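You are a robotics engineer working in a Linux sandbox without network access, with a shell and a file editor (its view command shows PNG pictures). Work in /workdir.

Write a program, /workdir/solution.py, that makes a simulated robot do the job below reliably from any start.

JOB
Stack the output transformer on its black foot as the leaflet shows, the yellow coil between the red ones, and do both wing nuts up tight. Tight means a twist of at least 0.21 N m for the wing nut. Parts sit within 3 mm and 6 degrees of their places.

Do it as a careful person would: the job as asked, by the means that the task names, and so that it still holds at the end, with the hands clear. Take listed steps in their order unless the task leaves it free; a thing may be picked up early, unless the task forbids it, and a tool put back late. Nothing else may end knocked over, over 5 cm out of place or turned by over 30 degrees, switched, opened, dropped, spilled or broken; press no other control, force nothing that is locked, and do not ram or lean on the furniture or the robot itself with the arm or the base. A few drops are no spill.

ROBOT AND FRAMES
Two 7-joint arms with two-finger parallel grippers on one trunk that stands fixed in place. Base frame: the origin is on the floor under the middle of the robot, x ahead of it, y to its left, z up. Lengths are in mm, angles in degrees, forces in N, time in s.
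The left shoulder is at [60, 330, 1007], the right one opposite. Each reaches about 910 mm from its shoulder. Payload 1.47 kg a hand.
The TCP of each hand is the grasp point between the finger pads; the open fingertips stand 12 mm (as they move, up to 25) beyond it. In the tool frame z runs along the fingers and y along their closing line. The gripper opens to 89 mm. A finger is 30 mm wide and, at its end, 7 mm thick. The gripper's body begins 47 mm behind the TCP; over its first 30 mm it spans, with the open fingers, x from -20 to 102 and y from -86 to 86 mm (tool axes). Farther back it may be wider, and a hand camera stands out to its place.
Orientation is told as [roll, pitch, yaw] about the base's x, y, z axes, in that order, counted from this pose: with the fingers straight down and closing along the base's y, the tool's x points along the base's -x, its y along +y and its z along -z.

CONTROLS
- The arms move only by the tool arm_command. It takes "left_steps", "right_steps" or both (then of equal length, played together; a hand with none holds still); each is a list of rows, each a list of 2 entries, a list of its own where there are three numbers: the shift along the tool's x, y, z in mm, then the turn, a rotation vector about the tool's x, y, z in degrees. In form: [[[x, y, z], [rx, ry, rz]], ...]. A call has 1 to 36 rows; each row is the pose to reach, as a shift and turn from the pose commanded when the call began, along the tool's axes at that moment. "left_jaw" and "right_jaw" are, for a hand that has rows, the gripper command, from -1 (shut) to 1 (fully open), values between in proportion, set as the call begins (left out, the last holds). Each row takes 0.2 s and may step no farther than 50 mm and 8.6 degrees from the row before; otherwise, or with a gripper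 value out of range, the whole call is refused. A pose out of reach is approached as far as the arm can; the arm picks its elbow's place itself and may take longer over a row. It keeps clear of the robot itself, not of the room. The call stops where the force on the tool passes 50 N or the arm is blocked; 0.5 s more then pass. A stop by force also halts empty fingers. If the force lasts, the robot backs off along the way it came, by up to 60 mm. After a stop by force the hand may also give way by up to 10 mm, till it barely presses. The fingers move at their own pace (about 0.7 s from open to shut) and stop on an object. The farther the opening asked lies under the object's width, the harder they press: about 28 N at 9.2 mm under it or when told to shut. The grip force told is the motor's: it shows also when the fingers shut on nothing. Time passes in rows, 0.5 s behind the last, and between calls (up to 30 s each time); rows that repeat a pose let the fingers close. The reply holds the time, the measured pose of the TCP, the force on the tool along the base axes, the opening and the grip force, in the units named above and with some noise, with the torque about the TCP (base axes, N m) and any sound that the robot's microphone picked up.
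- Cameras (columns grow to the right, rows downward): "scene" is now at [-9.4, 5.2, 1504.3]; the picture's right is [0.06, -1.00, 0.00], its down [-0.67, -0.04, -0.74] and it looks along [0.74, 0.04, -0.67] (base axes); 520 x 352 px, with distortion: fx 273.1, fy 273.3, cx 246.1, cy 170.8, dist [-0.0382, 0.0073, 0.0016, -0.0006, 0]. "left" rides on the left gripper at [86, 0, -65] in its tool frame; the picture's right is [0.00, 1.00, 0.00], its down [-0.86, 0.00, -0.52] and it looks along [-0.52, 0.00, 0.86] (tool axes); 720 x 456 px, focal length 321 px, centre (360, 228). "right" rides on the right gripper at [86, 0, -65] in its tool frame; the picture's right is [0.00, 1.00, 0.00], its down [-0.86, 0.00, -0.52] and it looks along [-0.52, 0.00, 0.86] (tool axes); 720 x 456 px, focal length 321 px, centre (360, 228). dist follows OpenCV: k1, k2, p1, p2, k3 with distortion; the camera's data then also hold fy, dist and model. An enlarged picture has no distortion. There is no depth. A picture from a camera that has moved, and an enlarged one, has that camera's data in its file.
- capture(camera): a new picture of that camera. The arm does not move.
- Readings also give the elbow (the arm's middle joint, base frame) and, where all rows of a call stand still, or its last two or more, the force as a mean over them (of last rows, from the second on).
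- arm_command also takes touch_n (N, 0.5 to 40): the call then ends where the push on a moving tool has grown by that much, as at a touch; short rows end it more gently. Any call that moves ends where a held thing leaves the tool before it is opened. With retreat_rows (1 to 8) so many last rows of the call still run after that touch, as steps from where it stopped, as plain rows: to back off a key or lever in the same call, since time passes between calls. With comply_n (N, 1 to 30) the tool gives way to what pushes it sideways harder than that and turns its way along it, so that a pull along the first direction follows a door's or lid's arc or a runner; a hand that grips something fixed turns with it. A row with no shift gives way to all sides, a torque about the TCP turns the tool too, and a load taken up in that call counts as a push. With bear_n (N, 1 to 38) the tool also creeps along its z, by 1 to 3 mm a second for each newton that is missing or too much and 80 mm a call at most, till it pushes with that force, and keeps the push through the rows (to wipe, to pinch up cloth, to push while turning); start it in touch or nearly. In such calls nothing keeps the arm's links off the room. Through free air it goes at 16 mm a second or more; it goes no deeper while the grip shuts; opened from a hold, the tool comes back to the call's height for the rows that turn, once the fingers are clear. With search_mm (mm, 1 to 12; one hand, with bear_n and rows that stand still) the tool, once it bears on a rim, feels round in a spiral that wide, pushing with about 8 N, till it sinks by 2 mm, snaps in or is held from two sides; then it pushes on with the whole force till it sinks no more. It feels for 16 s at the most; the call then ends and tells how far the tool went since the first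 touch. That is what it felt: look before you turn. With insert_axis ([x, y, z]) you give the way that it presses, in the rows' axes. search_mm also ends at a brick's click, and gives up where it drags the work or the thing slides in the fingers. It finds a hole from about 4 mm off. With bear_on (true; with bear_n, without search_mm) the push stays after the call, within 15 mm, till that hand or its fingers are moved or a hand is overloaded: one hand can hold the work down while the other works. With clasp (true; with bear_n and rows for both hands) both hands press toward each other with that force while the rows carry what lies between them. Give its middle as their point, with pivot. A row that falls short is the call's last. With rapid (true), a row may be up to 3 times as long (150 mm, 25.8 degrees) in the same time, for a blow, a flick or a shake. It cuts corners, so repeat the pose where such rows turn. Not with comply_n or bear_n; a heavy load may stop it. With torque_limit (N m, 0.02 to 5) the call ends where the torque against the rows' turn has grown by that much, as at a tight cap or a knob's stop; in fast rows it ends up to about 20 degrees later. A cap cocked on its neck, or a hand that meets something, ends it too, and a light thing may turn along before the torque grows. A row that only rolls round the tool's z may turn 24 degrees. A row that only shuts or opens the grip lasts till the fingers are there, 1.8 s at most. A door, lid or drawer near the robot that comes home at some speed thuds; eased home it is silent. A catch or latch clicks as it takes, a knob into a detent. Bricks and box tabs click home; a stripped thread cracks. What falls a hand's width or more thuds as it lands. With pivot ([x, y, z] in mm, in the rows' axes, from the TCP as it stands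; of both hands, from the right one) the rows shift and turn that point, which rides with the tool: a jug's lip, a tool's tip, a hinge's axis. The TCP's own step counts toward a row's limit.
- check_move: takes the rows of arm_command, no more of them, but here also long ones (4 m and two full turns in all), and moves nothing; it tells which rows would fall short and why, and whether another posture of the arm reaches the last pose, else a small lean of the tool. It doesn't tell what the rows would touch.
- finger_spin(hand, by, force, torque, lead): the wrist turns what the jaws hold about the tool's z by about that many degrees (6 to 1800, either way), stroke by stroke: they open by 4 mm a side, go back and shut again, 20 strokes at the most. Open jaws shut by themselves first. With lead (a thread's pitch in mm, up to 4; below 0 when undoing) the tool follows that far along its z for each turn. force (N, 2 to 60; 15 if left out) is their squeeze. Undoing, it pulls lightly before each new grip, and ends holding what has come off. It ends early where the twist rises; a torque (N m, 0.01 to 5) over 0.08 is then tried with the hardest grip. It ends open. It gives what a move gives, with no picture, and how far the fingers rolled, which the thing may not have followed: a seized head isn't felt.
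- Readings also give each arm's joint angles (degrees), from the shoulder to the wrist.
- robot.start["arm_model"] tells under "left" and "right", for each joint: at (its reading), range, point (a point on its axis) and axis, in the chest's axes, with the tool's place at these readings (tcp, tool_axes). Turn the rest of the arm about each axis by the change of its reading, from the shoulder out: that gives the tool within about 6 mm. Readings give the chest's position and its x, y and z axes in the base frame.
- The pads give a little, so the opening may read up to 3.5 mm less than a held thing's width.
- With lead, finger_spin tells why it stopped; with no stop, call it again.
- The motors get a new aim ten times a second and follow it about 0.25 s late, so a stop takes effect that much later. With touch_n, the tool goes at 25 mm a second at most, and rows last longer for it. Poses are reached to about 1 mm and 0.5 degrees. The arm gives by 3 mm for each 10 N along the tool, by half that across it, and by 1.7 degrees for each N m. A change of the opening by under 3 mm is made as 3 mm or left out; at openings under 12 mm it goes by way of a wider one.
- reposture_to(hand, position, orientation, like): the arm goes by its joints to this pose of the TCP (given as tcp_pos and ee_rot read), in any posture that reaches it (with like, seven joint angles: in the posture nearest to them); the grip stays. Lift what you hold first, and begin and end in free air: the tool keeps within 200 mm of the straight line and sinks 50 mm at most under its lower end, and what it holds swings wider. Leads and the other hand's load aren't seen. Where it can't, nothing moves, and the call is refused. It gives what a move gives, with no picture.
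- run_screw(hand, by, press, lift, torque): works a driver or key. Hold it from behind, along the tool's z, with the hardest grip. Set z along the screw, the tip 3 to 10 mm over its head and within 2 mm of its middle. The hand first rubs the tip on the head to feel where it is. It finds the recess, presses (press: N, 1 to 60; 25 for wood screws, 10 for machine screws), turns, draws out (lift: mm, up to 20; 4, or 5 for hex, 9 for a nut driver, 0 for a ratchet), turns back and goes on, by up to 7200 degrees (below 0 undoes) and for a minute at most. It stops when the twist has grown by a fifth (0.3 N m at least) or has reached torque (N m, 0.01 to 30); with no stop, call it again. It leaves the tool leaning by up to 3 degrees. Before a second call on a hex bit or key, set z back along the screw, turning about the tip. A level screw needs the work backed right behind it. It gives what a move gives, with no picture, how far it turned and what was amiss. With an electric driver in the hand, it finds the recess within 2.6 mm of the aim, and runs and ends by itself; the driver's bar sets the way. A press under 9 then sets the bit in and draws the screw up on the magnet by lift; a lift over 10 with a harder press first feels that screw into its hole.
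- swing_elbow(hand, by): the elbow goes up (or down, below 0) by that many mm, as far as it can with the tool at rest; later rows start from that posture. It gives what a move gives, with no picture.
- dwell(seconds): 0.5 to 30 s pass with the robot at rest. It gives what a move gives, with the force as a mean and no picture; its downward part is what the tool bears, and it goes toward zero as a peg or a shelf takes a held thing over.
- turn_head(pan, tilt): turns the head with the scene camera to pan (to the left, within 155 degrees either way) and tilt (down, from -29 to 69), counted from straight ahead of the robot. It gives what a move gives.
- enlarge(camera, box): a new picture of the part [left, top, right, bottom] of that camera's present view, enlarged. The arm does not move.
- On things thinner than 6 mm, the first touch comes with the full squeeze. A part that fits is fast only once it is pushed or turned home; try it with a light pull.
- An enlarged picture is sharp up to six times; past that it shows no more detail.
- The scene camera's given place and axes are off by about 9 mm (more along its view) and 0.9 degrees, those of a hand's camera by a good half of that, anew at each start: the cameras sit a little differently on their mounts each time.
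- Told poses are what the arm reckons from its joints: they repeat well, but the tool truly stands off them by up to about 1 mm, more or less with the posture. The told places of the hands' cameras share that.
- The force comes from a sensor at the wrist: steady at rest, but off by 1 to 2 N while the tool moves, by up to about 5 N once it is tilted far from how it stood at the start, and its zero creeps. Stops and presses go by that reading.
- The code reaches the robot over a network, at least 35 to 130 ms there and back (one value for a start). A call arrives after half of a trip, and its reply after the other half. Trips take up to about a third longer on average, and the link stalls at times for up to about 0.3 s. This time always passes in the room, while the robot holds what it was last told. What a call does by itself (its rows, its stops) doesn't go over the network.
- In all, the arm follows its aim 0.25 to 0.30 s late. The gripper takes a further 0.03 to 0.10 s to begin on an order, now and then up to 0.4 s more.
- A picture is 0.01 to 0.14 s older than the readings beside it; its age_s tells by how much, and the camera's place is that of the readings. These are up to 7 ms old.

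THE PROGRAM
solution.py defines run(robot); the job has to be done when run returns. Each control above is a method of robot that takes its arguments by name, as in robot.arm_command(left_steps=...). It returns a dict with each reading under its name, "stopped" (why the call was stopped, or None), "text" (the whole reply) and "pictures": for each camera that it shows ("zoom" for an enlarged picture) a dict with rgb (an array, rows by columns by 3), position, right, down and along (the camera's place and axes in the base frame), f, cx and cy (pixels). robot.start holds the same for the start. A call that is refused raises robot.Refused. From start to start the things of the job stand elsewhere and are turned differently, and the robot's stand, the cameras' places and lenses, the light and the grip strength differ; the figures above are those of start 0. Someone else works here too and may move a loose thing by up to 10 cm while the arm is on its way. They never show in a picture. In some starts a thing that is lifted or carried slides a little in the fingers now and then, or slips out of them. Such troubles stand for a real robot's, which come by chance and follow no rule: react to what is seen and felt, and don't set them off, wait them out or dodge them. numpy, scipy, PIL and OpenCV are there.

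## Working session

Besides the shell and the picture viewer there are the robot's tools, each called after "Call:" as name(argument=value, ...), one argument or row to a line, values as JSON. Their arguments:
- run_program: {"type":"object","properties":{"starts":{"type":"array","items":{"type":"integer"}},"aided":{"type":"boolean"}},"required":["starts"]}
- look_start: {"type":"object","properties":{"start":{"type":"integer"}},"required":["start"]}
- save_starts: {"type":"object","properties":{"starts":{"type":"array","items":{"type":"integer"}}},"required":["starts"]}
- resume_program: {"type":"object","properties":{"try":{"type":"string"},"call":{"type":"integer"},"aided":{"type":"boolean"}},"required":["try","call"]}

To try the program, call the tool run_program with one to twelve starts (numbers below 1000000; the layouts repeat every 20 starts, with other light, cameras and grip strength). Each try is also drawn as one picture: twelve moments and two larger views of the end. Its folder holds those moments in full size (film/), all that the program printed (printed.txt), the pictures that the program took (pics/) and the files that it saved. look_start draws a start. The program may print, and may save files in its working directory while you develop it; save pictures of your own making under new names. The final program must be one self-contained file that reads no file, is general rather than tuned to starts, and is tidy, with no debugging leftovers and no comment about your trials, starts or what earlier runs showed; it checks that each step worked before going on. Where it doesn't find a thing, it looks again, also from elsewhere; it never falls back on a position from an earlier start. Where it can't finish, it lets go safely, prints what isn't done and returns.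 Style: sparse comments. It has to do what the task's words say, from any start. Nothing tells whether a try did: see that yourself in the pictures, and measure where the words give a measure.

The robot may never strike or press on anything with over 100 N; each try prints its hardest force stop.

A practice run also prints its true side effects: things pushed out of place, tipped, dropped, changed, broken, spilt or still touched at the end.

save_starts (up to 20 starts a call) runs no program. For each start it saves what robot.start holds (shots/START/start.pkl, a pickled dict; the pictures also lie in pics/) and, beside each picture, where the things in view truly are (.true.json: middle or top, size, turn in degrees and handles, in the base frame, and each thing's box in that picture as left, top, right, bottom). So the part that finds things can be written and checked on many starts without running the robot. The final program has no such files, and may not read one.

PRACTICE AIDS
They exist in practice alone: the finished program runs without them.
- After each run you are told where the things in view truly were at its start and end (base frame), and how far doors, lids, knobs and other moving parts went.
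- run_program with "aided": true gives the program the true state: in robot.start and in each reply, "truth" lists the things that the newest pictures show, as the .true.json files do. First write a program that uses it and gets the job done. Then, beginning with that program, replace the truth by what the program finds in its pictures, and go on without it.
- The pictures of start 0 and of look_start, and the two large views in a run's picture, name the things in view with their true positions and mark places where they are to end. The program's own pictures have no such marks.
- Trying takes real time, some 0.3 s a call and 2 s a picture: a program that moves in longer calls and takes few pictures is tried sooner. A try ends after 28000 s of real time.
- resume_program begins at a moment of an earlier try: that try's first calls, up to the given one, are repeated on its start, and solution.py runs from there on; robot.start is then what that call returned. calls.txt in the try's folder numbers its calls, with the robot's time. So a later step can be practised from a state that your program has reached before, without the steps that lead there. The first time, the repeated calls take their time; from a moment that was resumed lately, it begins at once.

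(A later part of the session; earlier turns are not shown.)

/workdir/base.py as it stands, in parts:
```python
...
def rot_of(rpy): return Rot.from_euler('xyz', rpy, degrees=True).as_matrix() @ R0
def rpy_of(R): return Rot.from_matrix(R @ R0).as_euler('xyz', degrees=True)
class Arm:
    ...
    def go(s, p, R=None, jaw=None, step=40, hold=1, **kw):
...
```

Call:
run_program(
  starts=[0],
)

```text
start 0: the program ran to its end; ended at 15 s after 17 calls; force stops 0; side effects: none; picture: runs/002_start0/film.png
truly, at the start (base frame, mm): three-legged iron core middle [756.0, 170.0, 782.0], turned -90.0 degrees; red coil middle [706.0, 305.0, 763.0], turned -90.0 degrees; yellow coil middle [788.0, 305.0, 763.0], turned -90.0 degrees; red coil middle [624.0, 305.0, 763.0], turned -90.0 degrees; iron bar middle [656.0, 170.0, 771.0], turned -90.0 degrees; steel clamp channel middle [711.0, -260.0, 768.0], turned -90.0 degrees; terminal strip middle [781.0, -260.0, 770.0], turned -90.0 degrees; white collar middle [641.0, -230.0, 764.0], turned -90.0 degrees; white collar middle [641.0, -290.0, 764.0], turned -90.0 degrees; wing nut middle [691.0, -410.0, 766.0], turned -20.0 degrees; wing nut middle [771.0, -410.0, 766.0], turned 10.0 degrees; teal t-shirt middle [684.0, 491.0, 789.0], its own corners (two of the hem, then the upper outer ends) [[692.0, 398.0, 748.0], [665.0, 502.0, 747.0], [813.0, 411.0, 757.0], [624.0, 422.0, 746.0]], the middle of its top edge [716.0, 602.0, 750.0], 12% lying open; transformer foot middle [696.0, -50.0, 808.0], turned -90.0 degrees; transformer board middle [686.0, -50.0, 758.0], turned -90.0 degrees
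truly, at the end (base frame, mm): three-legged iron core middle [756.0, 170.0, 782.0], turned -90.0 degrees; red coil middle [706.0, 305.0, 763.0], turned -90.0 degrees; yellow coil middle [788.0, 305.0, 763.0], turned -90.0 degrees; red coil middle [624.0, 305.0, 763.0], turned -90.0 degrees; iron bar middle [656.0, 170.0, 771.0], turned -90.0 degrees; steel clamp channel middle [711.0, -260.0, 768.0], turned -90.0 degrees; terminal strip middle [781.0, -260.0, 770.0], turned -90.0 degrees; white collar middle [641.0, -230.0, 764.0], turned -90.0 degrees; white collar middle [641.0, -290.0, 764.0], turned -90.0 degrees; wing nut middle [691.0, -410.0, 766.0], turned -20.0 degrees; wing nut middle [771.0, -410.0, 766.0], turned 10.0 degrees; teal t-shirt middle [684.0, 491.0, 789.0], its own corners (two of the hem, then the upper outer ends) [[692.0, 398.0, 748.0], [665.0, 502.0, 747.0], [813.0, 411.0, 757.0], [624.0, 422.0, 746.0]], the middle of its top edge [716.0, 602.0, 750.0], 12% lying open; folded teal t-shirt middle [707.0, -633.0, 774.0], turned -89.0 degrees; folded teal t-shirt middle [713.0, -628.0, 754.0], turned -91.0 degrees; transformer foot middle [696.0, -50.0, 808.0], turned -90.0 degrees; transformer board middle [686.0, -50.0, 758.0], turned -90.0 degrees
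taken
{'position': array([  -9.4,    5.2, 1504.3]), 'right': array([ 0.0559, -0.9984,  0.    ]), 'down': array([-0.6722, -0.0377, -0.7395]), 'along': array([ 0.7383,  0.0414, -0.6732]), 'f': 273.1, 'cx': 246.1, 'cy': 170.8, 'fy': 273.3, 'dist': array([-0.0382,  0.0073,  0.0016, -0.0006,  0.    ]), 'model': 'radial', 'age_s': 0.078}
3.68 times; it has an f, cx and cy of its own
{'position': array([  -9.3,    5.2, 1504.3]), 'right': array([ 0.056 , -0.9984,  0.    ]), 'down': array([-0.6722, -0.0377, -0.7394]), 'along': array([ 0.7383,  0.0414, -0.6732]), 'f': 1003.7, 'cx': 189.4, 'cy': 392.8, 'age_s': 0.105, 'rgb': (353, 520, 3)}
right go [ 620.  -50. 1000.] [  0. -45.   0.] -> [ 620.2  -49.8 1000.6] [  0.2 -44.7  -0.2] [ 150.4  -20.4 -113.4  112.8  -74.8   39.7  -97. ] None []
time_s: 2.5
left_tcp_pos: [487.6, 217.2, 995.9]
left_ee_rot: [0.0, 0.1, 0.0]
left_contact_force: [0.1, 0.3, 0.0]
left_ft_torque: [-0.05, 0.01, 0.0]
left_gripper_width: 88.7
left_finger_force: 0.0
left_joint angles: [68.7, -10.0, -50.8, 118.8, -8.3, 67.9, -158.5]
left_elbow: [90.7, 361.9, 1301.0]
right_tcp_pos: [620.2, -49.8, 1000.6]
right_ee_rot: [0.2, -44.7, -0.2]
right_contact_force: [0.3, 0.0, 2.1]
right_ft_torque: [0.02, 0.23, 0.0]
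right_gripper_width: 88.7
right_finger_force: 0.0
right_joint angles: [150.4, -20.4, -113.4, 112.8, -74.8, 39.7, -97.0]
right_elbow: [190.1, -348.0, 1273.9]
right joints allow a turn about the tool's z of: [270.0, -80.0]
chest position: [0.1, 0.0, 1007.1]
chest axes: [[1.0, 0.0001, 0.0], [-0.0001, 1.0, 0.0], [0.0, 0.0, 1.0]]
head pan, tilt: [3.2, 42.3]
right go [780. -50. 950.] [  0. -55.   0.] -> [779.9 -49.7 949.5] [ -0.2 -55.1   0.1] [ 167.5  -51.1 -125.8   83.8 -105.7   43.8  -93. ] None []
right go [680. -50. 900.] [0. 0. 0.] -> [680.1 -49.5 900.3] [-0.1 -0.2  0.1] [ 175.3  -67.8 -105.8   53.6  -63.1   91.1 -134. ] None []
right go [ 700. -260.  860.] [0. 0. 0.] -> [ 699.8 -260.1  859.7] [-0.1 -0.2  0.1] [ 145.3  -67.6 -103.3   73.9  -65.    84.3 -144.8] None []
right go [ 700. -400.  850.] [0. 0. 0.] -> [ 700.1 -400.   849.5] [-0.1 -0.2  0.1] [ 132.6  -68.7 -103.3   74.5  -66.    83.6 -156.8] None []
left go [700. 170. 880.] [0. 0. 0.] -> [699.6 170.3 879.9] [ 0.   0.2 -0.1] [  29.    45.2  -24.    69.1   18.    69.4 -175. ] None []
left go [680. 300. 860.] [0. 0. 0.] -> [679.6 300.8 860.6] [0.  0.1 0. ] [  -0.8   35.1    4.6   85.9   -3.    59.2 -175.5] None []
```

```bash
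cd /workdir; ls runs/002_start0 runs/002_start0/pics; cat runs/002_start0/calls.txt | cut -c1-200
```

```text
runs/002_start0:
calls.txt
film
film.png
pics
printed.txt
solution.py

runs/002_start0/pics:
000_left.json
000_left.png
000_right.json
000_right.png
000_scene.json
000_scene.png
001_scene.json
001_scene.png
002_zoom.json
002_zoom.png
005_right.json
005_right.png
006_zoom.json
006_zoom.png
009_right.json
009_right.png
011_right.json
011_right.png
013_right.json
013_right.png
014_zoom.json
014_zoom.png
017_left.json
017_left.png
019_left.json
019_left.png
1 0.1 s capture
2 0.1 s enlarge
3 2.5 s arm_command
4 4.5 s arm_command
5 4.6 s capture
6 4.6 s enlarge
7 6.8 s arm_command
8 6.9 s capture
9 8.9 s arm_command
10 8.9 s capture
11 10.6 s arm_command
12 10.6 s capture
13 10.7 s enlarge
14 13.0 s arm_command
15 13.1 s capture
16 14.7 s arm_command
17 14.8 s capture
```

View /workdir/runs/002_start0/pics/002_zoom.png

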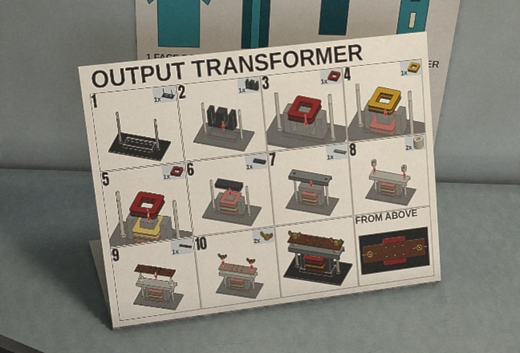

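View /workdir/runs/002_start0/pics/005_right.png

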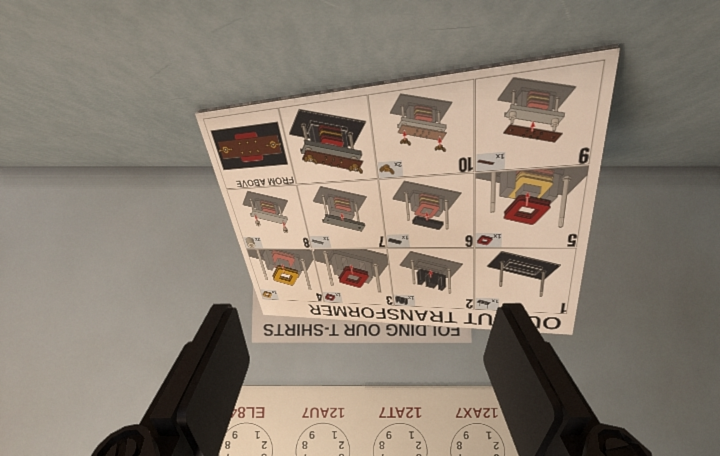

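View /workdir/runs/002_start0/pics/009_right.png

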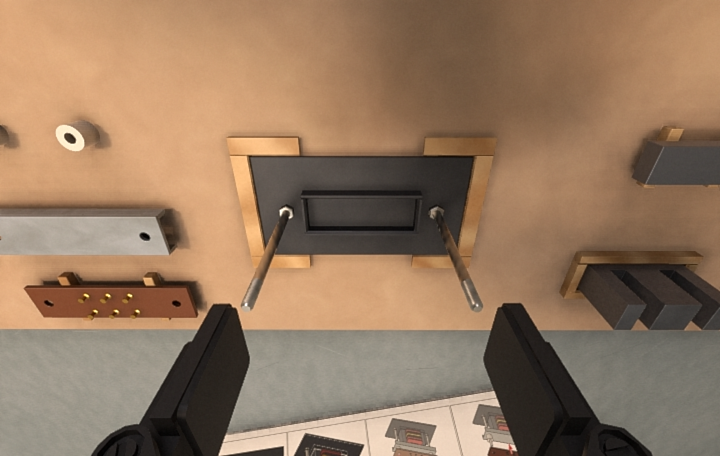

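View /workdir/runs/002_start0/pics/011_right.png

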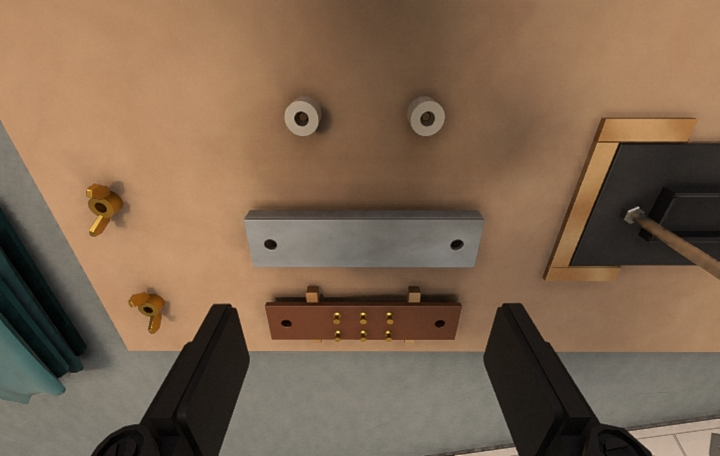

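View /workdir/runs/002_start0/pics/014_zoom.png

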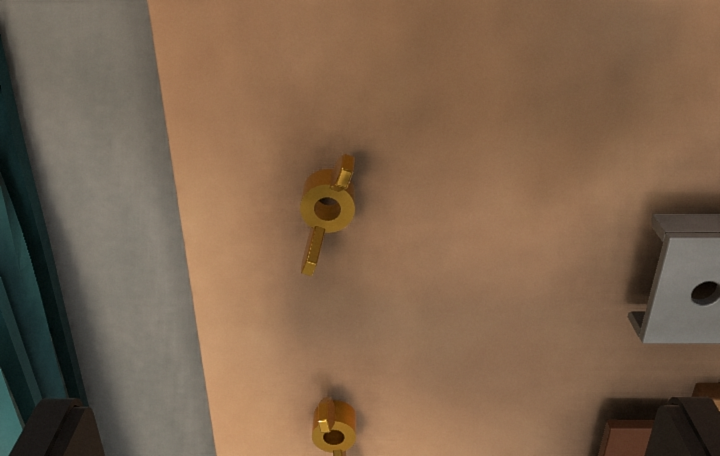

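View /workdir/runs/002_start0/pics/017_left.png

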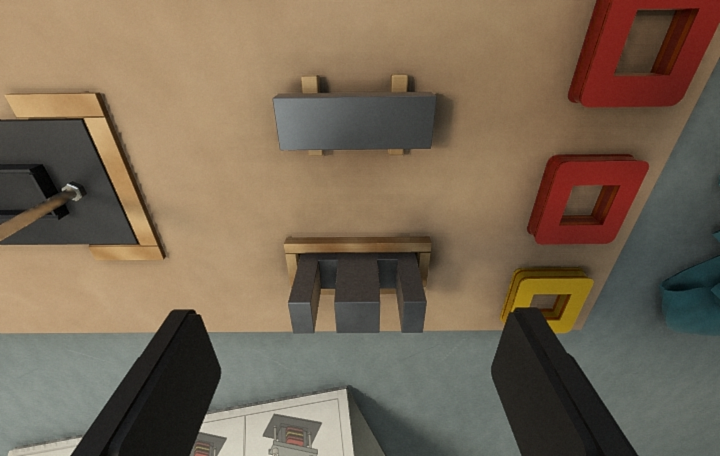

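```bash
cd /workdir; cat base.py > solution.py; cat >> solution.py <<'E'
def proj(pic, P):
    d = np.array(P,float)-pic['position']
    z = d@pic['along']
    return np.array([pic['cx']+pic['f']*(d@pic['right'])/z, pic['cy']+pic['f']*(d@pic['down'])/z]), z
def run(robot):
    L, R = Arm(robot,'left'), Arm(robot,'right')
    S = {}
    def shot(A, name, items):
        pic = robot.capture(camera=A.side)['pictures'][A.side]; S[name]=pic
        for nm,P,half in items:
            (u,v),z = proj(pic,P); w = max(half*321/z,60); h = w*456/720
            box=[int(max(0,u-w)),int(max(0,v-h)),int(min(720,u+w)),int(min(456,v+h))]
            try:
                S[name+'_'+nm] = robot.enlarge(camera=A.side, box=box)['pictures']['zoom']
            except robot.Refused as e: print(name,nm,e)
    R.go([620,-50,1000], rot_of([0,-45,0]))
    R.go([740,-30,1000], rot_of([0,-45,0]), jaw=1)
    S['leaf']=robot.capture(camera='right')['pictures']['right']
    for i,b in enumerate([[200,60,420,200],[380,60,600,200],[200,160,420,300],[380,160,600,300]]):
        S['leaf%d'%i]=robot.enlarge(camera='right', box=b)['pictures']['zoom']
    R.go([680,-50,930], rot_of([0,0,0]))
    R.go([720,-50,900], rot_of([0,10,0]))
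    shot(R,'footA',[('all',[696,-50,770],100),('pocket',[696,-50,765],60),('s1',[696,-102,850],25),('s2',[696,2,850],25)])
    R.go([640,-50,850], rot_of([0,-35,0]))
    shot(R,'footB',[('all',[696,-50,800],100),('pocket',[696,-50,765],60),('s1',[696,-102,850],25),('s2',[696,2,850],25)])
    R.go([640,-260,900], rot_of([0,0,0]))
    R.go([730,-260,860], rot_of([0,10,0]))
    shot(R,'chanA',[('chan',[711,-260,770],85),('strip',[781,-260,770],85),('col',[641,-260,770],50)])
    R.go([730,-340,830], rot_of([0,-30,90]))
    shot(R,'chanB',[('chan',[711,-300,770],40),('strip',[781,-300,770],40),('col',[641,-290,770],20)])
    R.go([700,-400,860], rot_of([0,0,0]))
    R.go([730,-410,830], rot_of([0,10,0]))
    shot(R,'nutA',[('n1',[691,-410,768],28),('n2',[771,-410,768],28)])
    R.go([730,-450,800], rot_of([0,-40,90]))
    shot(R,'nutB',[('n1',[691,-410,768],28),('n2',[771,-410,768],28)])
    R.go([600,-400,950], rot_of([0,0,0]))
    L.go([700,170,930], rot_of([0,0,0]))
    L.go([760,170,870], rot_of([0,10,0]))
    shot(L,'coreA',[('core',[756,170,790],60),('bar',[656,170,775],60)])
    L.go([690,170,850], rot_of([0,-35,0]))
    shot(L,'coreB',[('core',[756,170,790],60),('bar',[656,170,775],60)])
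    L.go([690,305,900], rot_of([0,0,0]))
    L.go([730,305,860], rot_of([0,10,0]))
    shot(L,'coilA',[('r1',[624,305,765],50),('r2',[706,305,765],50),('y',[788,305,765],50)])
    L.go([640,305,820], rot_of([0,-35,0]))
    shot(L,'coilB',[('r1',[624,305,765],50),('r2',[706,305,765],50),('y',[788,305,765],50)])
    pickle.dump(S,open('S.pkl','wb'))
E
```

```text
(no output)
```

Call:
run_program(
  starts=[0],
)

```text
start 0: the program ran to its end; ended at 39 s after 61 calls; force stops 0; side effects: none; picture: runs/003_start0/film.png
truly, at the start (base frame, mm): three-legged iron core middle [756.0, 170.0, 782.0], turned -90.0 degrees; red coil middle [706.0, 305.0, 763.0], turned -90.0 degrees; yellow coil middle [788.0, 305.0, 763.0], turned -90.0 degrees; red coil middle [624.0, 305.0, 763.0], turned -90.0 degrees; iron bar middle [656.0, 170.0, 771.0], turned -90.0 degrees; steel clamp channel middle [711.0, -260.0, 768.0], turned -90.0 degrees; terminal strip middle [781.0, -260.0, 770.0], turned -90.0 degrees; white collar middle [641.0, -230.0, 764.0], turned -90.0 degrees; white collar middle [641.0, -290.0, 764.0], turned -90.0 degrees; wing nut middle [691.0, -410.0, 766.0], turned -20.0 degrees; wing nut middle [771.0, -410.0, 766.0], turned 10.0 degrees; teal t-shirt middle [684.0, 491.0, 789.0], its own corners (two of the hem, then the upper outer ends) [[692.0, 398.0, 748.0], [665.0, 502.0, 747.0], [813.0, 411.0, 757.0], [624.0, 422.0, 746.0]], the middle of its top edge [716.0, 602.0, 750.0], 12% lying open; transformer foot middle [696.0, -50.0, 808.0], turned -90.0 degrees; transformer board middle [686.0, -50.0, 758.0], turned -90.0 degrees
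truly, at the end (base frame, mm): three-legged iron core middle [756.0, 170.0, 782.0], turned -90.0 degrees; red coil middle [706.0, 305.0, 763.0], turned -90.0 degrees; yellow coil middle [788.0, 305.0, 763.0], turned -90.0 degrees; red coil middle [624.0, 305.0, 763.0], turned -90.0 degrees; iron bar middle [656.0, 170.0, 771.0], turned -90.0 degrees; steel clamp channel middle [711.0, -260.0, 768.0], turned -90.0 degrees; terminal strip middle [781.0, -260.0, 770.0], turned -90.0 degrees; white collar middle [641.0, -230.0, 764.0], turned -90.0 degrees; white collar middle [641.0, -290.0, 764.0], turned -90.0 degrees; wing nut middle [691.0, -410.0, 766.0], turned -20.0 degrees; wing nut middle [771.0, -410.0, 766.0], turned 10.0 degrees; teal t-shirt middle [684.0, 491.0, 789.0], its own corners (two of the hem, then the upper outer ends) [[692.0, 398.0, 748.0], [665.0, 502.0, 747.0], [813.0, 411.0, 757.0], [624.0, 422.0, 746.0]], the middle of its top edge [716.0, 602.0, 750.0], 12% lying open; transformer foot middle [696.0, -50.0, 808.0], turned -90.0 degrees; transformer board middle [686.0, -50.0, 758.0], turned -90.0 degrees
0.3  -50.  1000.7] [  0. -45.   0.] [ 150.2  -20.4 -113.2  112.9  -75.4   39.6  -96.7] None []
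right go [ 740.  -30. 1000.] [  0. -45.   0.] -> [739.8 -30.  999.8] [  0. -45.   0.] [ 168.3  -43.5 -123.    83.8  -81.8   49.4 -108.1] None []
right go [680. -50. 930.] [0. 0. 0.] -> [682.4 -50.2 933.3] [ 0.5 -1.7 -0.1] [ 175.   -71.1  -93.    51.3  -74.2   97.9 -132.8] None []
right go [720. -50. 900.] [ 0. 10.  0.] -> [682.6 -50.2 933. ] [ 0.2 -1.8 -0.2] [ 175.1  -71.   -93.1   51.2  -74.4   98.  -132.8] None []
right go [640. -50. 850.] [  0. -35.   0.] -> [615.2 -49.8 866.8] [  0.2 -47.    0. ] [ 145.2  -64.3  -97.9  119.4 -120.4   69.7  -82.8] None []
right go [ 640. -260.  900.] [0. 0. 0.] -> [ 604.1 -259.4  915.8] [  0.4 -11.9   0. ] [ 118.6  -67.2  -82.9  110.8  -75.2   80.3 -128.7] None []
right go [ 730. -260.  860.] [ 0. 10.  0.] -> [ 700.4 -259.7  894.7] [ 0.2 -1.7 -0.1] [ 143.8  -69.9  -94.7   73.3  -70.3   90.  -143.3] None []
right go [ 730. -340.  830.] [ -0. -30.  90.] -> [ 702.9 -291.   882.9] [  1.5 -14.5  33.4] [ 130.6  -91.3  -74.6   88.   -91.5   90.8 -175.4] None []
right go [ 700. -400.  860.] [0. 0. 0.] -> [ 645.7 -294.5  929.4] [-15.6   1.4 -56.4] [150.  -75.1 -81.4  61.8 -78.9 120.  -89. ] None []
right go [ 730. -410.  830.] [ 0. 10.  0.] -> [ 647.  -328.5  902.4] [-15.8  10.9 -59.1] [148.3 -78.9 -81.2  54.9 -75.8 120.3 -94.1] None []
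right go [ 730. -450.  800.] [ -0. -40.  90.] -> [ 608.  -354.7  884.1] [  1.6 -24.4  33.2] [ 101.7  -98.1  -75.2  118.3  -91.1   82.4 -174.7] None []
right go [ 600. -400.  950.] [0. 0. 0.] -> [ 611.7 -199.1 1017.8] [-15.7   1.3 -56.3] [162.4 -62.9 -87.2  52.7 -66.  123.7 -83.3] None []
left go [700. 170. 930.] [0. 0. 0.] -> [700.  171.  930.3] [ 0.   0.2 -0.1] [  29.7   44.2  -27.2   63.2   19.1   76.9 -175.1] None []
left go [760. 170. 870.] [ 0. 10.  0.] -> [729.1 171.2 900.3] [0.2 4.8 0. ] [  17.1   68.5  -22.4   21.2   21.3   96.5 -170.7] None []
left go [690. 170. 850.] [  0. -35.   0.] -> [660.7 170.5 874.9] [ -0.2 -40.1   0.2] [  47.    24.6  -34.7  124.4  -20.5   -3.8 -139.4] None []
left go [690. 305. 900.] [0. 0. 0.] -> [655.7 306.2 923.7] [-0.1 -5.2 -0.1] [  -3.4   22.5    6.8   96.1   -3.3   56.4 -175.7] None []
left go [730. 305. 860.] [ 0. 10.  0.] -> [699.6 305.8 887.8] [-0.1  4.8  0.1] [  -2.    42.8    6.4   67.8   -4.1   74.4 -175.7] None []
left go [640. 305. 820.] [  0. -35.   0.] -> [613.5 306.1 840. ] [  0.  -40.2   0.2] [  25.5   19.8  -28.   139.6  -23.2  -19.3 -152.7] None []
```

```bash
cd /workdir; ls runs/003_start0; cat > mont.py <<'E'
import pickle,sys,numpy as np
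from PIL import Image, ImageDraw
def mont(ims,names,out,cols=2,flip=True,size=(720,456)):
    rows=(len(ims)+cols-1)//cols
    W=Image.new('RGB',(size[0]*cols,size[1]*rows))
    for i,(im,n) in enumerate(zip(ims,names)):
        im=Image.fromarray(np.ascontiguousarray(im[::-1,::-1]) if flip else im)
        if im.size[0]>size[0] or im.size[1]>size[1]: im.thumbnail(size)
        ImageDraw.Draw(im).text((4,4),n,fill=(0,255,0))
        W.paste(im,(size[0]*(i%cols),size[1]*(i//cols)))
    W.save(out)
if __name__=='__main__':
    S=pickle.load(open(sys.argv[1],'rb'))
    ns=sys.argv[3:]
    mont([S[n]['rgb'] for n in ns],ns,sys.argv[2])
E
python3 -c "
import pickle;S=pickle.load(open('runs/003_start0/S.pkl','rb'));print({k:v['rgb'].shape[:2] for k,v in S.items()})"
python3 mont.py runs/003_start0/S.pkl pics/m1.png leaf3 leaf2 leaf1 leaf0
python3 mont.py runs/003_start0/S.pkl pics/m2.png footA_pocket footB_all footB_s1 chanA_chan chanA_strip chanB_chan
python3 mont.py runs/003_start0/S.pkl pics/m3.png coreA_core coreB_core coreB_bar coilA_r2 coilB_r1 nutB_n1
```

```text
S.pkl
calls.txt
film
film.png
pics
printed.txt
solution.py
{'leaf': (456, 720), 'leaf0': (456, 720), 'leaf1': (456, 720), 'leaf2': (456, 720), 'leaf3': (456, 720), 'footA': (456, 720), 'footA_all': (456, 720), 'footA_pocket': (456, 720), 'footA_s1': (456, 720), 'footA_s2': (456, 720), 'footB': (456, 720), 'footB_all': (456, 720), 'footB_pocket': (456, 720), 'footB_s1': (456, 720), 'footB_s2': (456, 720), 'chanA': (456, 720), 'chanA_chan': (456, 720), 'chanA_strip': (456, 720), 'chanA_col': (456, 720), 'chanB': (456, 720), 'chanB_chan': (456, 720), 'chanB_strip': (456, 720), 'chanB_col': (456, 720), 'nutA': (456, 720), 'nutA_n1': (456, 720), 'nutA_n2': (456, 720), 'nutB': (456, 720), 'nutB_n1': (456, 720), 'nutB_n2':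 (456, 720), 'coreA': (456, 720), 'coreA_core': (456, 720), 'coreA_bar': (456, 720), 'coreB': (456, 720), 'coreB_core': (456, 720), 'coreB_bar': (456, 720), 'coilA': (456, 720), 'coilA_r1': (456, 720), 'coilA_r2': (456, 720), 'coilA_y': (456, 720), 'coilB': (456, 720), 'coilB_r1': (456, 720), 'coilB_r2': (456, 720), 'coilB_y': (456, 720)}
```

View /workdir/pics/m1.png

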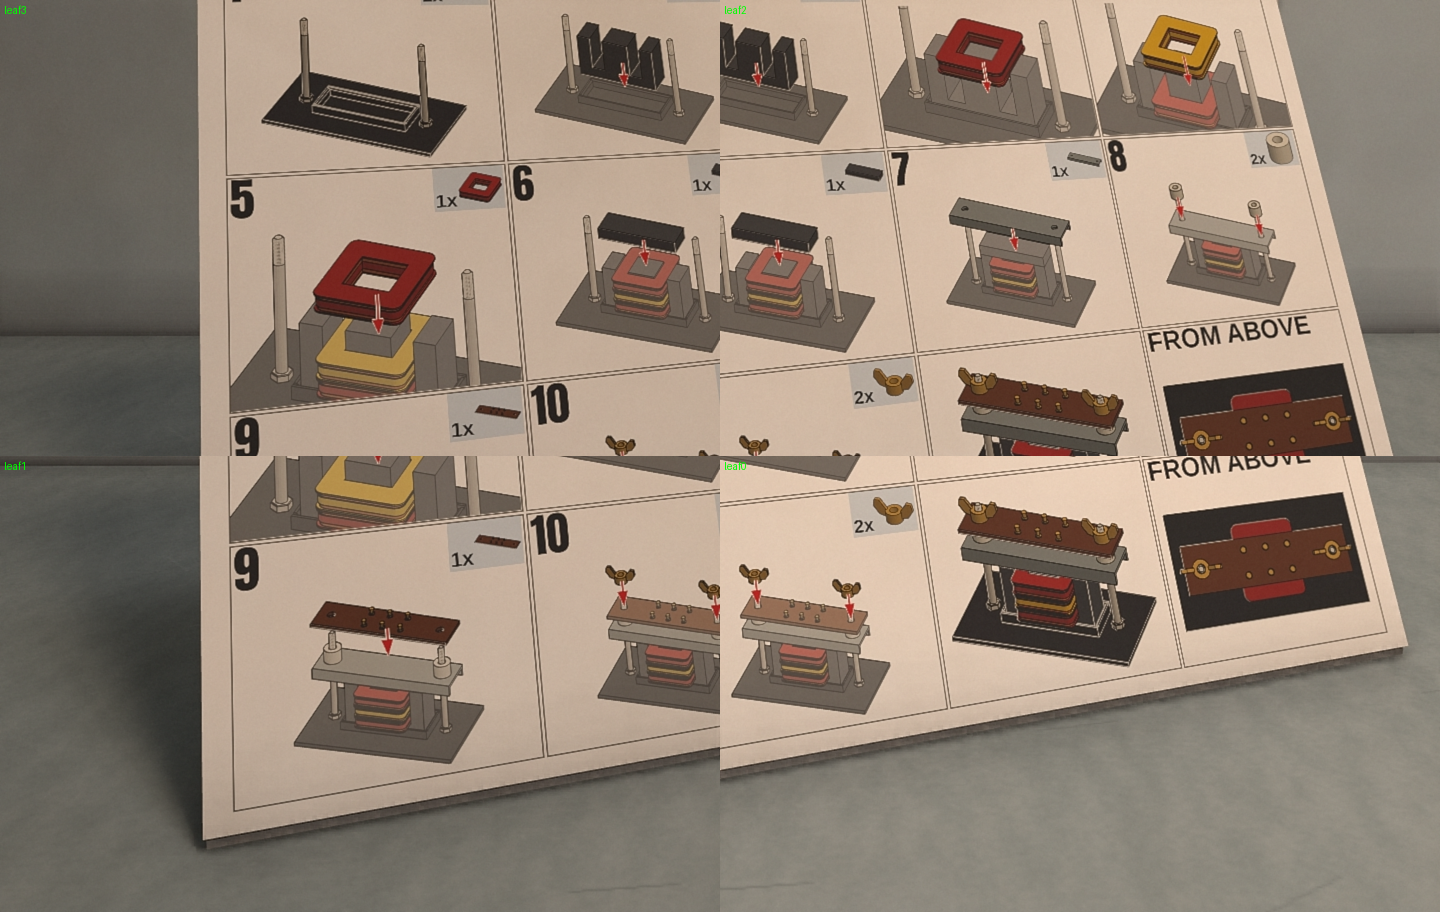

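View /workdir/pics/m2.png

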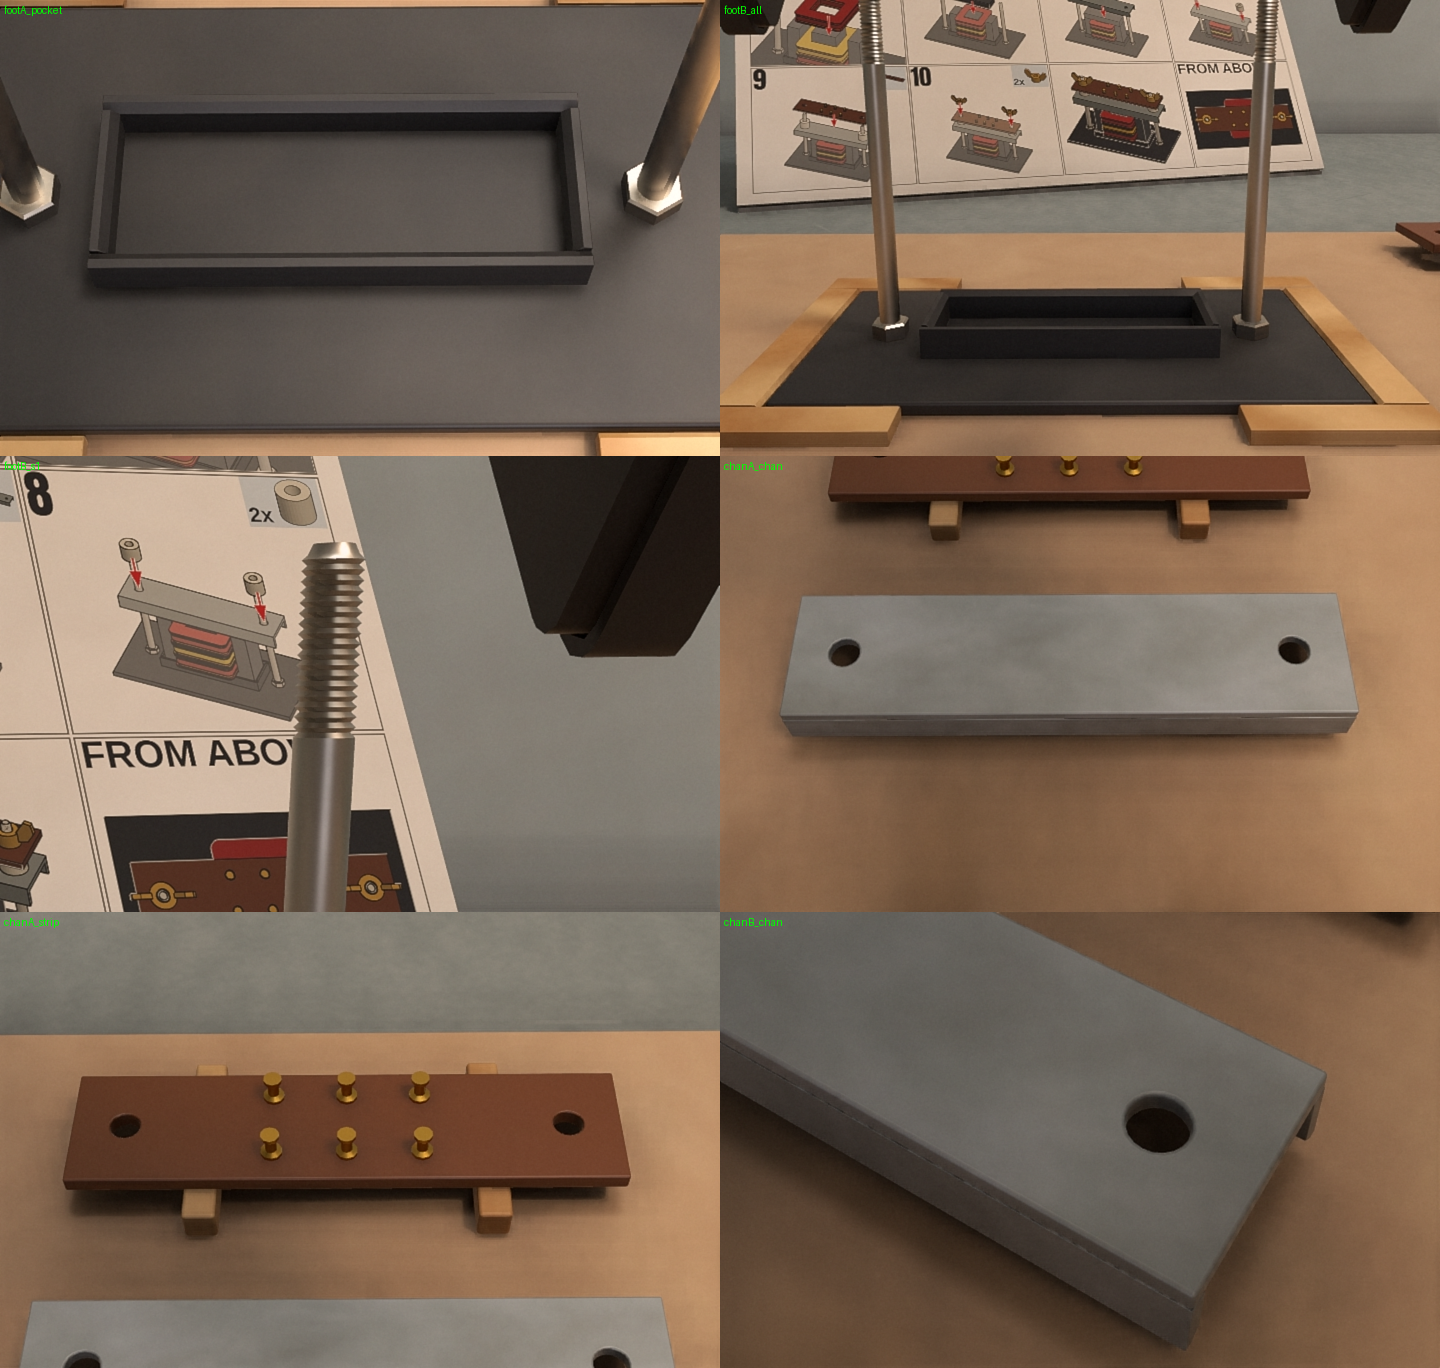

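View /workdir/pics/m3.png

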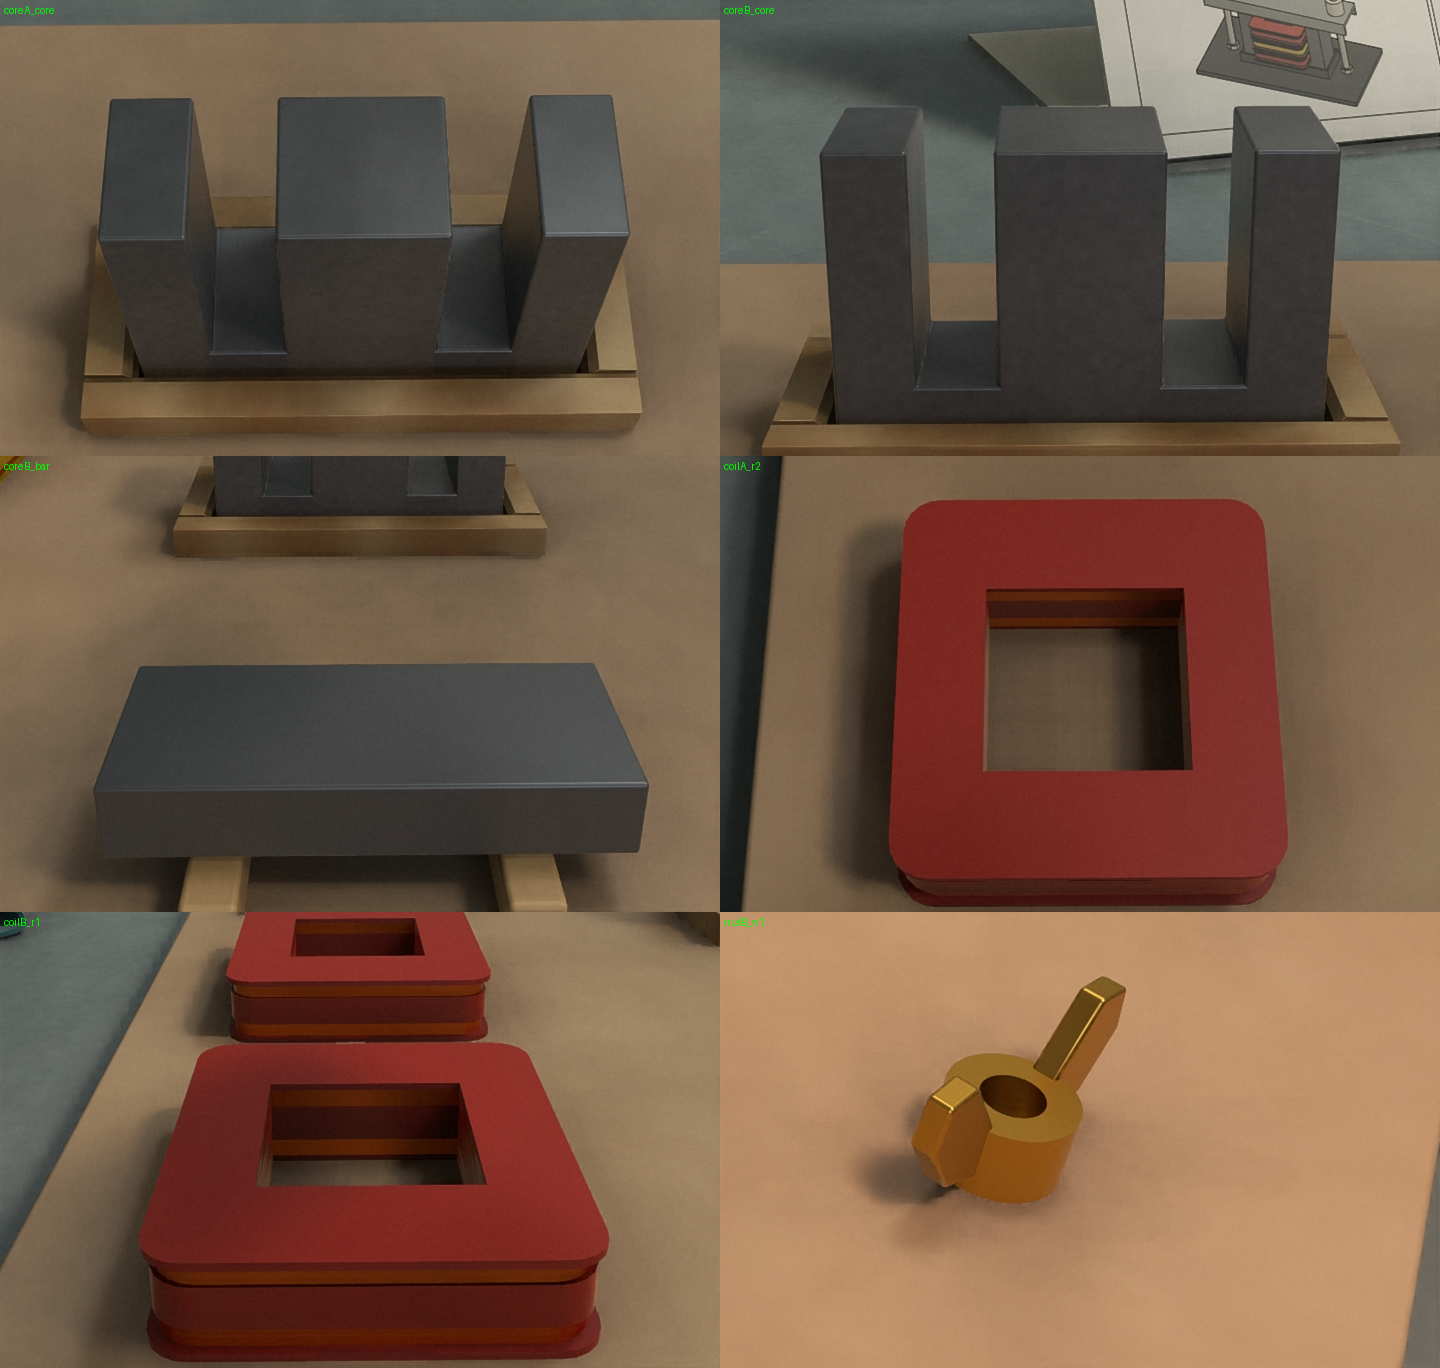

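```bash
cd /workdir; cat > kin.py <<'E'
import numpy as np,pickle
from scipy.spatial.transform import Rotation as Rot
from base import rot_of,rpy_of
class Kin:
    def __init__(s,st,side):
        m=st['arm_model'][side]
        s.C=np.array(st['chest axes']).T; s.c=np.array(st['chest position'])
        s.at=np.array(m['at']); s.rng=np.array(m['range']); s.pt=np.array(m['point']); s.ax=np.array(m['axis']); s.ax/=np.linalg.norm(s.ax,axis=1)[:,None]
        s.tcp=np.array(m['tcp']); s.R=Rot.from_matrix(np.array(m['tool_axes']).T).as_matrix()
    def fk(s,q):
        R=s.C.copy(); t=s.c.copy(); P=[];A=[]
        for i in range(7):
            P.append(R@s.pt[i]+t); A.append(R@s.ax[i])
            Ri=Rot.from_rotvec(s.ax[i]*np.radians(q[i]-s.at[i])).as_matrix()
            t=t+R@(s.pt[i]-Ri@s.pt[i]); R=R@Ri
        return R@s.tcp+t,R@s.R,np.array(P),np.array(A)
if __name__=='__main__':
    st=pickle.load(open('shots/0/start.pkl','rb'))
    np.set_printoptions(precision=2,suppress=True)
    for side in ['left','right']:
        k=Kin(st,side)
        print(side); 
        for a in k.fk(np.zeros(7)): print(a)
    k=Kin(st,'right')
    for q in [[175.3,-67.8,-105.8,53.6,-63.1,91.1,-134.],[101.7,-98.1,-75.2,118.3,-91.1,82.4,-174.7]]:
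        p,R,_,_=k.fk(q);print(p,rpy_of(R))
    k=Kin(st,'left')
    p,R,P,_=k.fk([17.1,68.5,-22.4,21.2,21.3,96.5,-170.7]);print(p,rpy_of(R),np.linalg.norm(P[4]-P[0]))
    for q4 in range(0,60,5):
        p,R,P,_=k.fk([0,0,0,q4,0,0,0]);print(q4,np.linalg.norm(P[4]-P[0]))
    for s in range(20):
        st=pickle.load(open(f'shots/{s}/start.pkl','rb'))
        print(s,st['left_joint angles'],st['left_ee_rot'],st['right_joint angles'],st['right_ee_rot'])
E
python3 kin.py
cat > rect.py <<'E'
import numpy as np,cv2,pickle
def rectify(pic,c,z,half,res):
    nx,ny=int(2*half[0]/res),int(2*half[1]/res)
    X=c[0]+half[0]-(np.arange(nx)+.5)*res; Y=c[1]+half[1]-(np.arange(ny)+.5)*res
    P=np.stack([np.repeat(X[:,None],ny,1),np.repeat(Y[None],nx,0),np.full((nx,ny),z)],-1)-pic['position']
    zz=P@pic['along']
    u=pic['cx']+pic['f']*(P@pic['right'])/zz-.5; v=pic['cy']+pic['f']*(P@pic['down'])/zz-.5
    return cv2.remap(pic['rgb'],u.astype('f4'),v.astype('f4'),cv2.INTER_CUBIC)
E
```

```text
left
[ -40.65  329.91 1889.37]
[[-1. -0.  0.]
 [ 0. -1. -0.]
 [ 0. -0.  1.]]
[[  60.23  329.98 1007.1 ]
 [  60.23  329.98 1007.1 ]
 [  60.25  329.96 1300.11]
 [ 112.78  329.98 1300.07]
 [  35.24  329.98 1642.55]
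 [  35.24  329.98 1642.55]
 [ -40.71  329.96 1739.57]]
[[ 0.  0. -1.]
 [ 0.  1.  0.]
 [-0.  0. -1.]
 [ 0.  1.  0.]
 [-0. -0. -1.]
 [ 0.  1.  0.]
 [-0.  0. -1.]]
right
[ -40.91 -329.91 1889.3 ]
[[-1. -0.  0.]
 [ 0. -1.  0.]
 [ 0.  0.  1.]]
[[  59.97 -330.02 1007.1 ]
 [  59.97 -330.02 1007.1 ]
 [  59.97 -330.   1300.11]
 [ 112.55 -330.04 1300.06]
 [  35.02 -330.   1642.53]
 [  35.02 -330.   1642.53]
 [ -40.95 -329.93 1739.5 ]]
[[ 0.  0.  1.]
 [ 0.  1.  0.]
 [-0. -0.  1.]
 [ 0.  1. -0.]
 [ 0.  0.  1.]
 [ 0.  1. -0.]
 [ 0.  0.  1.]]
[680.1  -49.63 900.38] [ 0.02 -0.15  0.05]
[ 608.19 -355.32  884.66] [  1.51 -24.4   33.19]
[729.21 170.9  899.98] [0.24 4.77 0.06] 648.718082395611
0 635.9400433040969
5 640.9240619918859
10 644.6967630456537
15 647.2508125745711
20 648.5812476754912
25 648.6854837376701
30 647.5633182720668
35 645.2169312122281
40 641.6508816826566
45 636.8721012791979
50 630.8898839571863
55 623.7158726799148
0 [68.7, -10.0, -50.8, 118.8, -8.3, 67.9, -158.5] [0.0, 0.1, -0.1] [88.6, -44.5, -49.9, 112.8, -32.7, 98.0, -136.7] [0.0, 0.0, -0.1]
1 [-69.9, -16.5, 28.0, 126.4, 8.2, 68.4, 134.1] [0.0, 0.0, -0.1] [-36.6, -15.5, -9.2, 118.9, -2.5, 76.5, 135.1] [0.0, 0.0, 0.0]
2 [41.7, -7.8, -12.3, 112.4, -1.7, 75.3, -150.1] [0.1, 0.1, 0.0] [-30.3, -15.2, -15.1, 125.2, -4.1, 69.6, 136.5] [0.1, 0.0, 0.0]
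3 [-47.9, -37.0, 6.8, 138.2, 4.1, 78.7, 136.7] [0.1, 0.0, 0.0] [113.7, -37.5, -88.5, 103.1, -38.6, 80.6, -147.1] [-0.4, -0.2, 0.1]
4 [-94.5, -38.6, 30.3, 105.8, 19.3, 107.7, 116.2] [0.1, 0.0, -0.1] [-40.3, -15.2, -5.8, 113.4, -1.5, 81.7, 134.3] [0.0, 0.0, -0.1]
5 [27.1, -16.5, -4.4, 120.5, -1.3, 76.0, -156.8] [0.0, 0.0, 0.0] [-41.5, -15.3, -4.8, 115.4, -1.3, 79.8, 134.1] [0.0, 0.0, 0.0]
6 [-79.4, -43.5, 28.5, 135.6, 19.2, 84.4, 120.2] [0.2, 0.0, 0.0] [-44.0, -15.3, -2.7, 119.7, -0.7, 75.5, 133.6] [0.0, 0.0, 0.0]
7 [20.3, -1.1, 5.3, 112.8, 0.3, 68.5, -154.2] [-0.1, 0.2, 0.2] [-44.4, -15.0, -2.3, 112.1, -0.6, 82.9, 133.5] [0.0, 0.0, 0.0]
8 [-48.6, -37.2, 7.3, 139.2, 4.7, 77.7, 136.4] [-0.1, -0.1, 0.1] [-37.1, -15.5, -8.8, 119.2, -2.4, 76.1, 135.0] [-0.1, -0.1, 0.0]
9 [44.6, 54.8, -123.6, 107.2, 44.8, 105.1, 100.0] [0.0, 0.1, -0.1] [-63.5, 32.8, 91.2, 105.1, -33.6, 78.0, -144.3] [0.0, 0.0, 0.0]
10 [-111.6, -33.6, 56.0, 116.9, 27.6, 84.1, 116.3] [0.0, -0.2, -0.1] [86.8, -45.5, -50.5, 117.1, -33.6, 94.9, -137.1] [-0.1, 0.0, 0.4]
11 [-47.7, -37.1, 6.7, 138.9, 4.1, 78.1, 136.8] [-0.1, 0.1, 0.0] [-33.8, -15.5, -11.7, 122.3, -3.4, 72.9, 135.8] [-0.1, 0.0, 0.0]
12 [44.8, 55.3, -123.4, 108.1, 45.2, 104.6, 99.8] [0.0, 0.0, -0.2] [78.0, -34.8, -44.3, 119.8, -23.6, 86.9, -139.2] [0.0, 0.0, -0.1]
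13 [-112.7, -49.7, 36.2, 110.5, 29.2, 110.6, 103.7] [-0.2, -0.3, 0.0] [-30.3, -15.7, -14.3, 114.5, -3.9, 80.8, 136.5] [0.0, 0.0, 0.0]
14 [-47.7, -37.1, 6.7, 138.3, 4.1, 78.6, 136.9] [0.0, 0.1, 0.1] [-30.6, -15.6, -14.0, 111.6, -3.7, 83.5, 136.4] [0.0, -0.1, -0.1]
15 [-69.1, -40.3, 21.7, 136.0, 13.9, 82.5, 125.9] [0.0, 0.1, -0.1] [-39.7, -14.9, -6.6, 124.4, -1.8, 70.4, 134.5] [0.0, 0.0, 0.0]
16 [27.3, -6.2, 2.0, 109.4, 0.2, 76.9, -150.7] [0.0, 0.0, 0.0] [114.9, -38.4, -87.9, 99.2, -38.6, 84.1, -147.6] [0.0, 0.0, -0.1]
17 [28.3, -15.7, -4.7, 116.4, -1.5, 79.1, -156.2] [0.1, -0.1, -0.3] [-41.8, -15.4, -4.6, 118.0, -1.3, 77.3, 134.1] [0.0, 0.0, 0.0]
18 [-83.8, -19.7, 39.6, 124.9, 13.1, 71.0, 129.8] [0.0, 0.1, 0.0] [-35.3, -15.5, -10.3, 120.0, -2.8, 75.3, 135.5] [0.0, 0.0, 0.0]
19 [20.4, -26.2, 7.0, 120.0, 3.1, 86.1, -153.6] [0.0, 0.0, 0.0] [79.2, -35.6, -43.2, 115.1, -23.6, 92.1, -139.1] [0.0, -0.2, -0.1]
```

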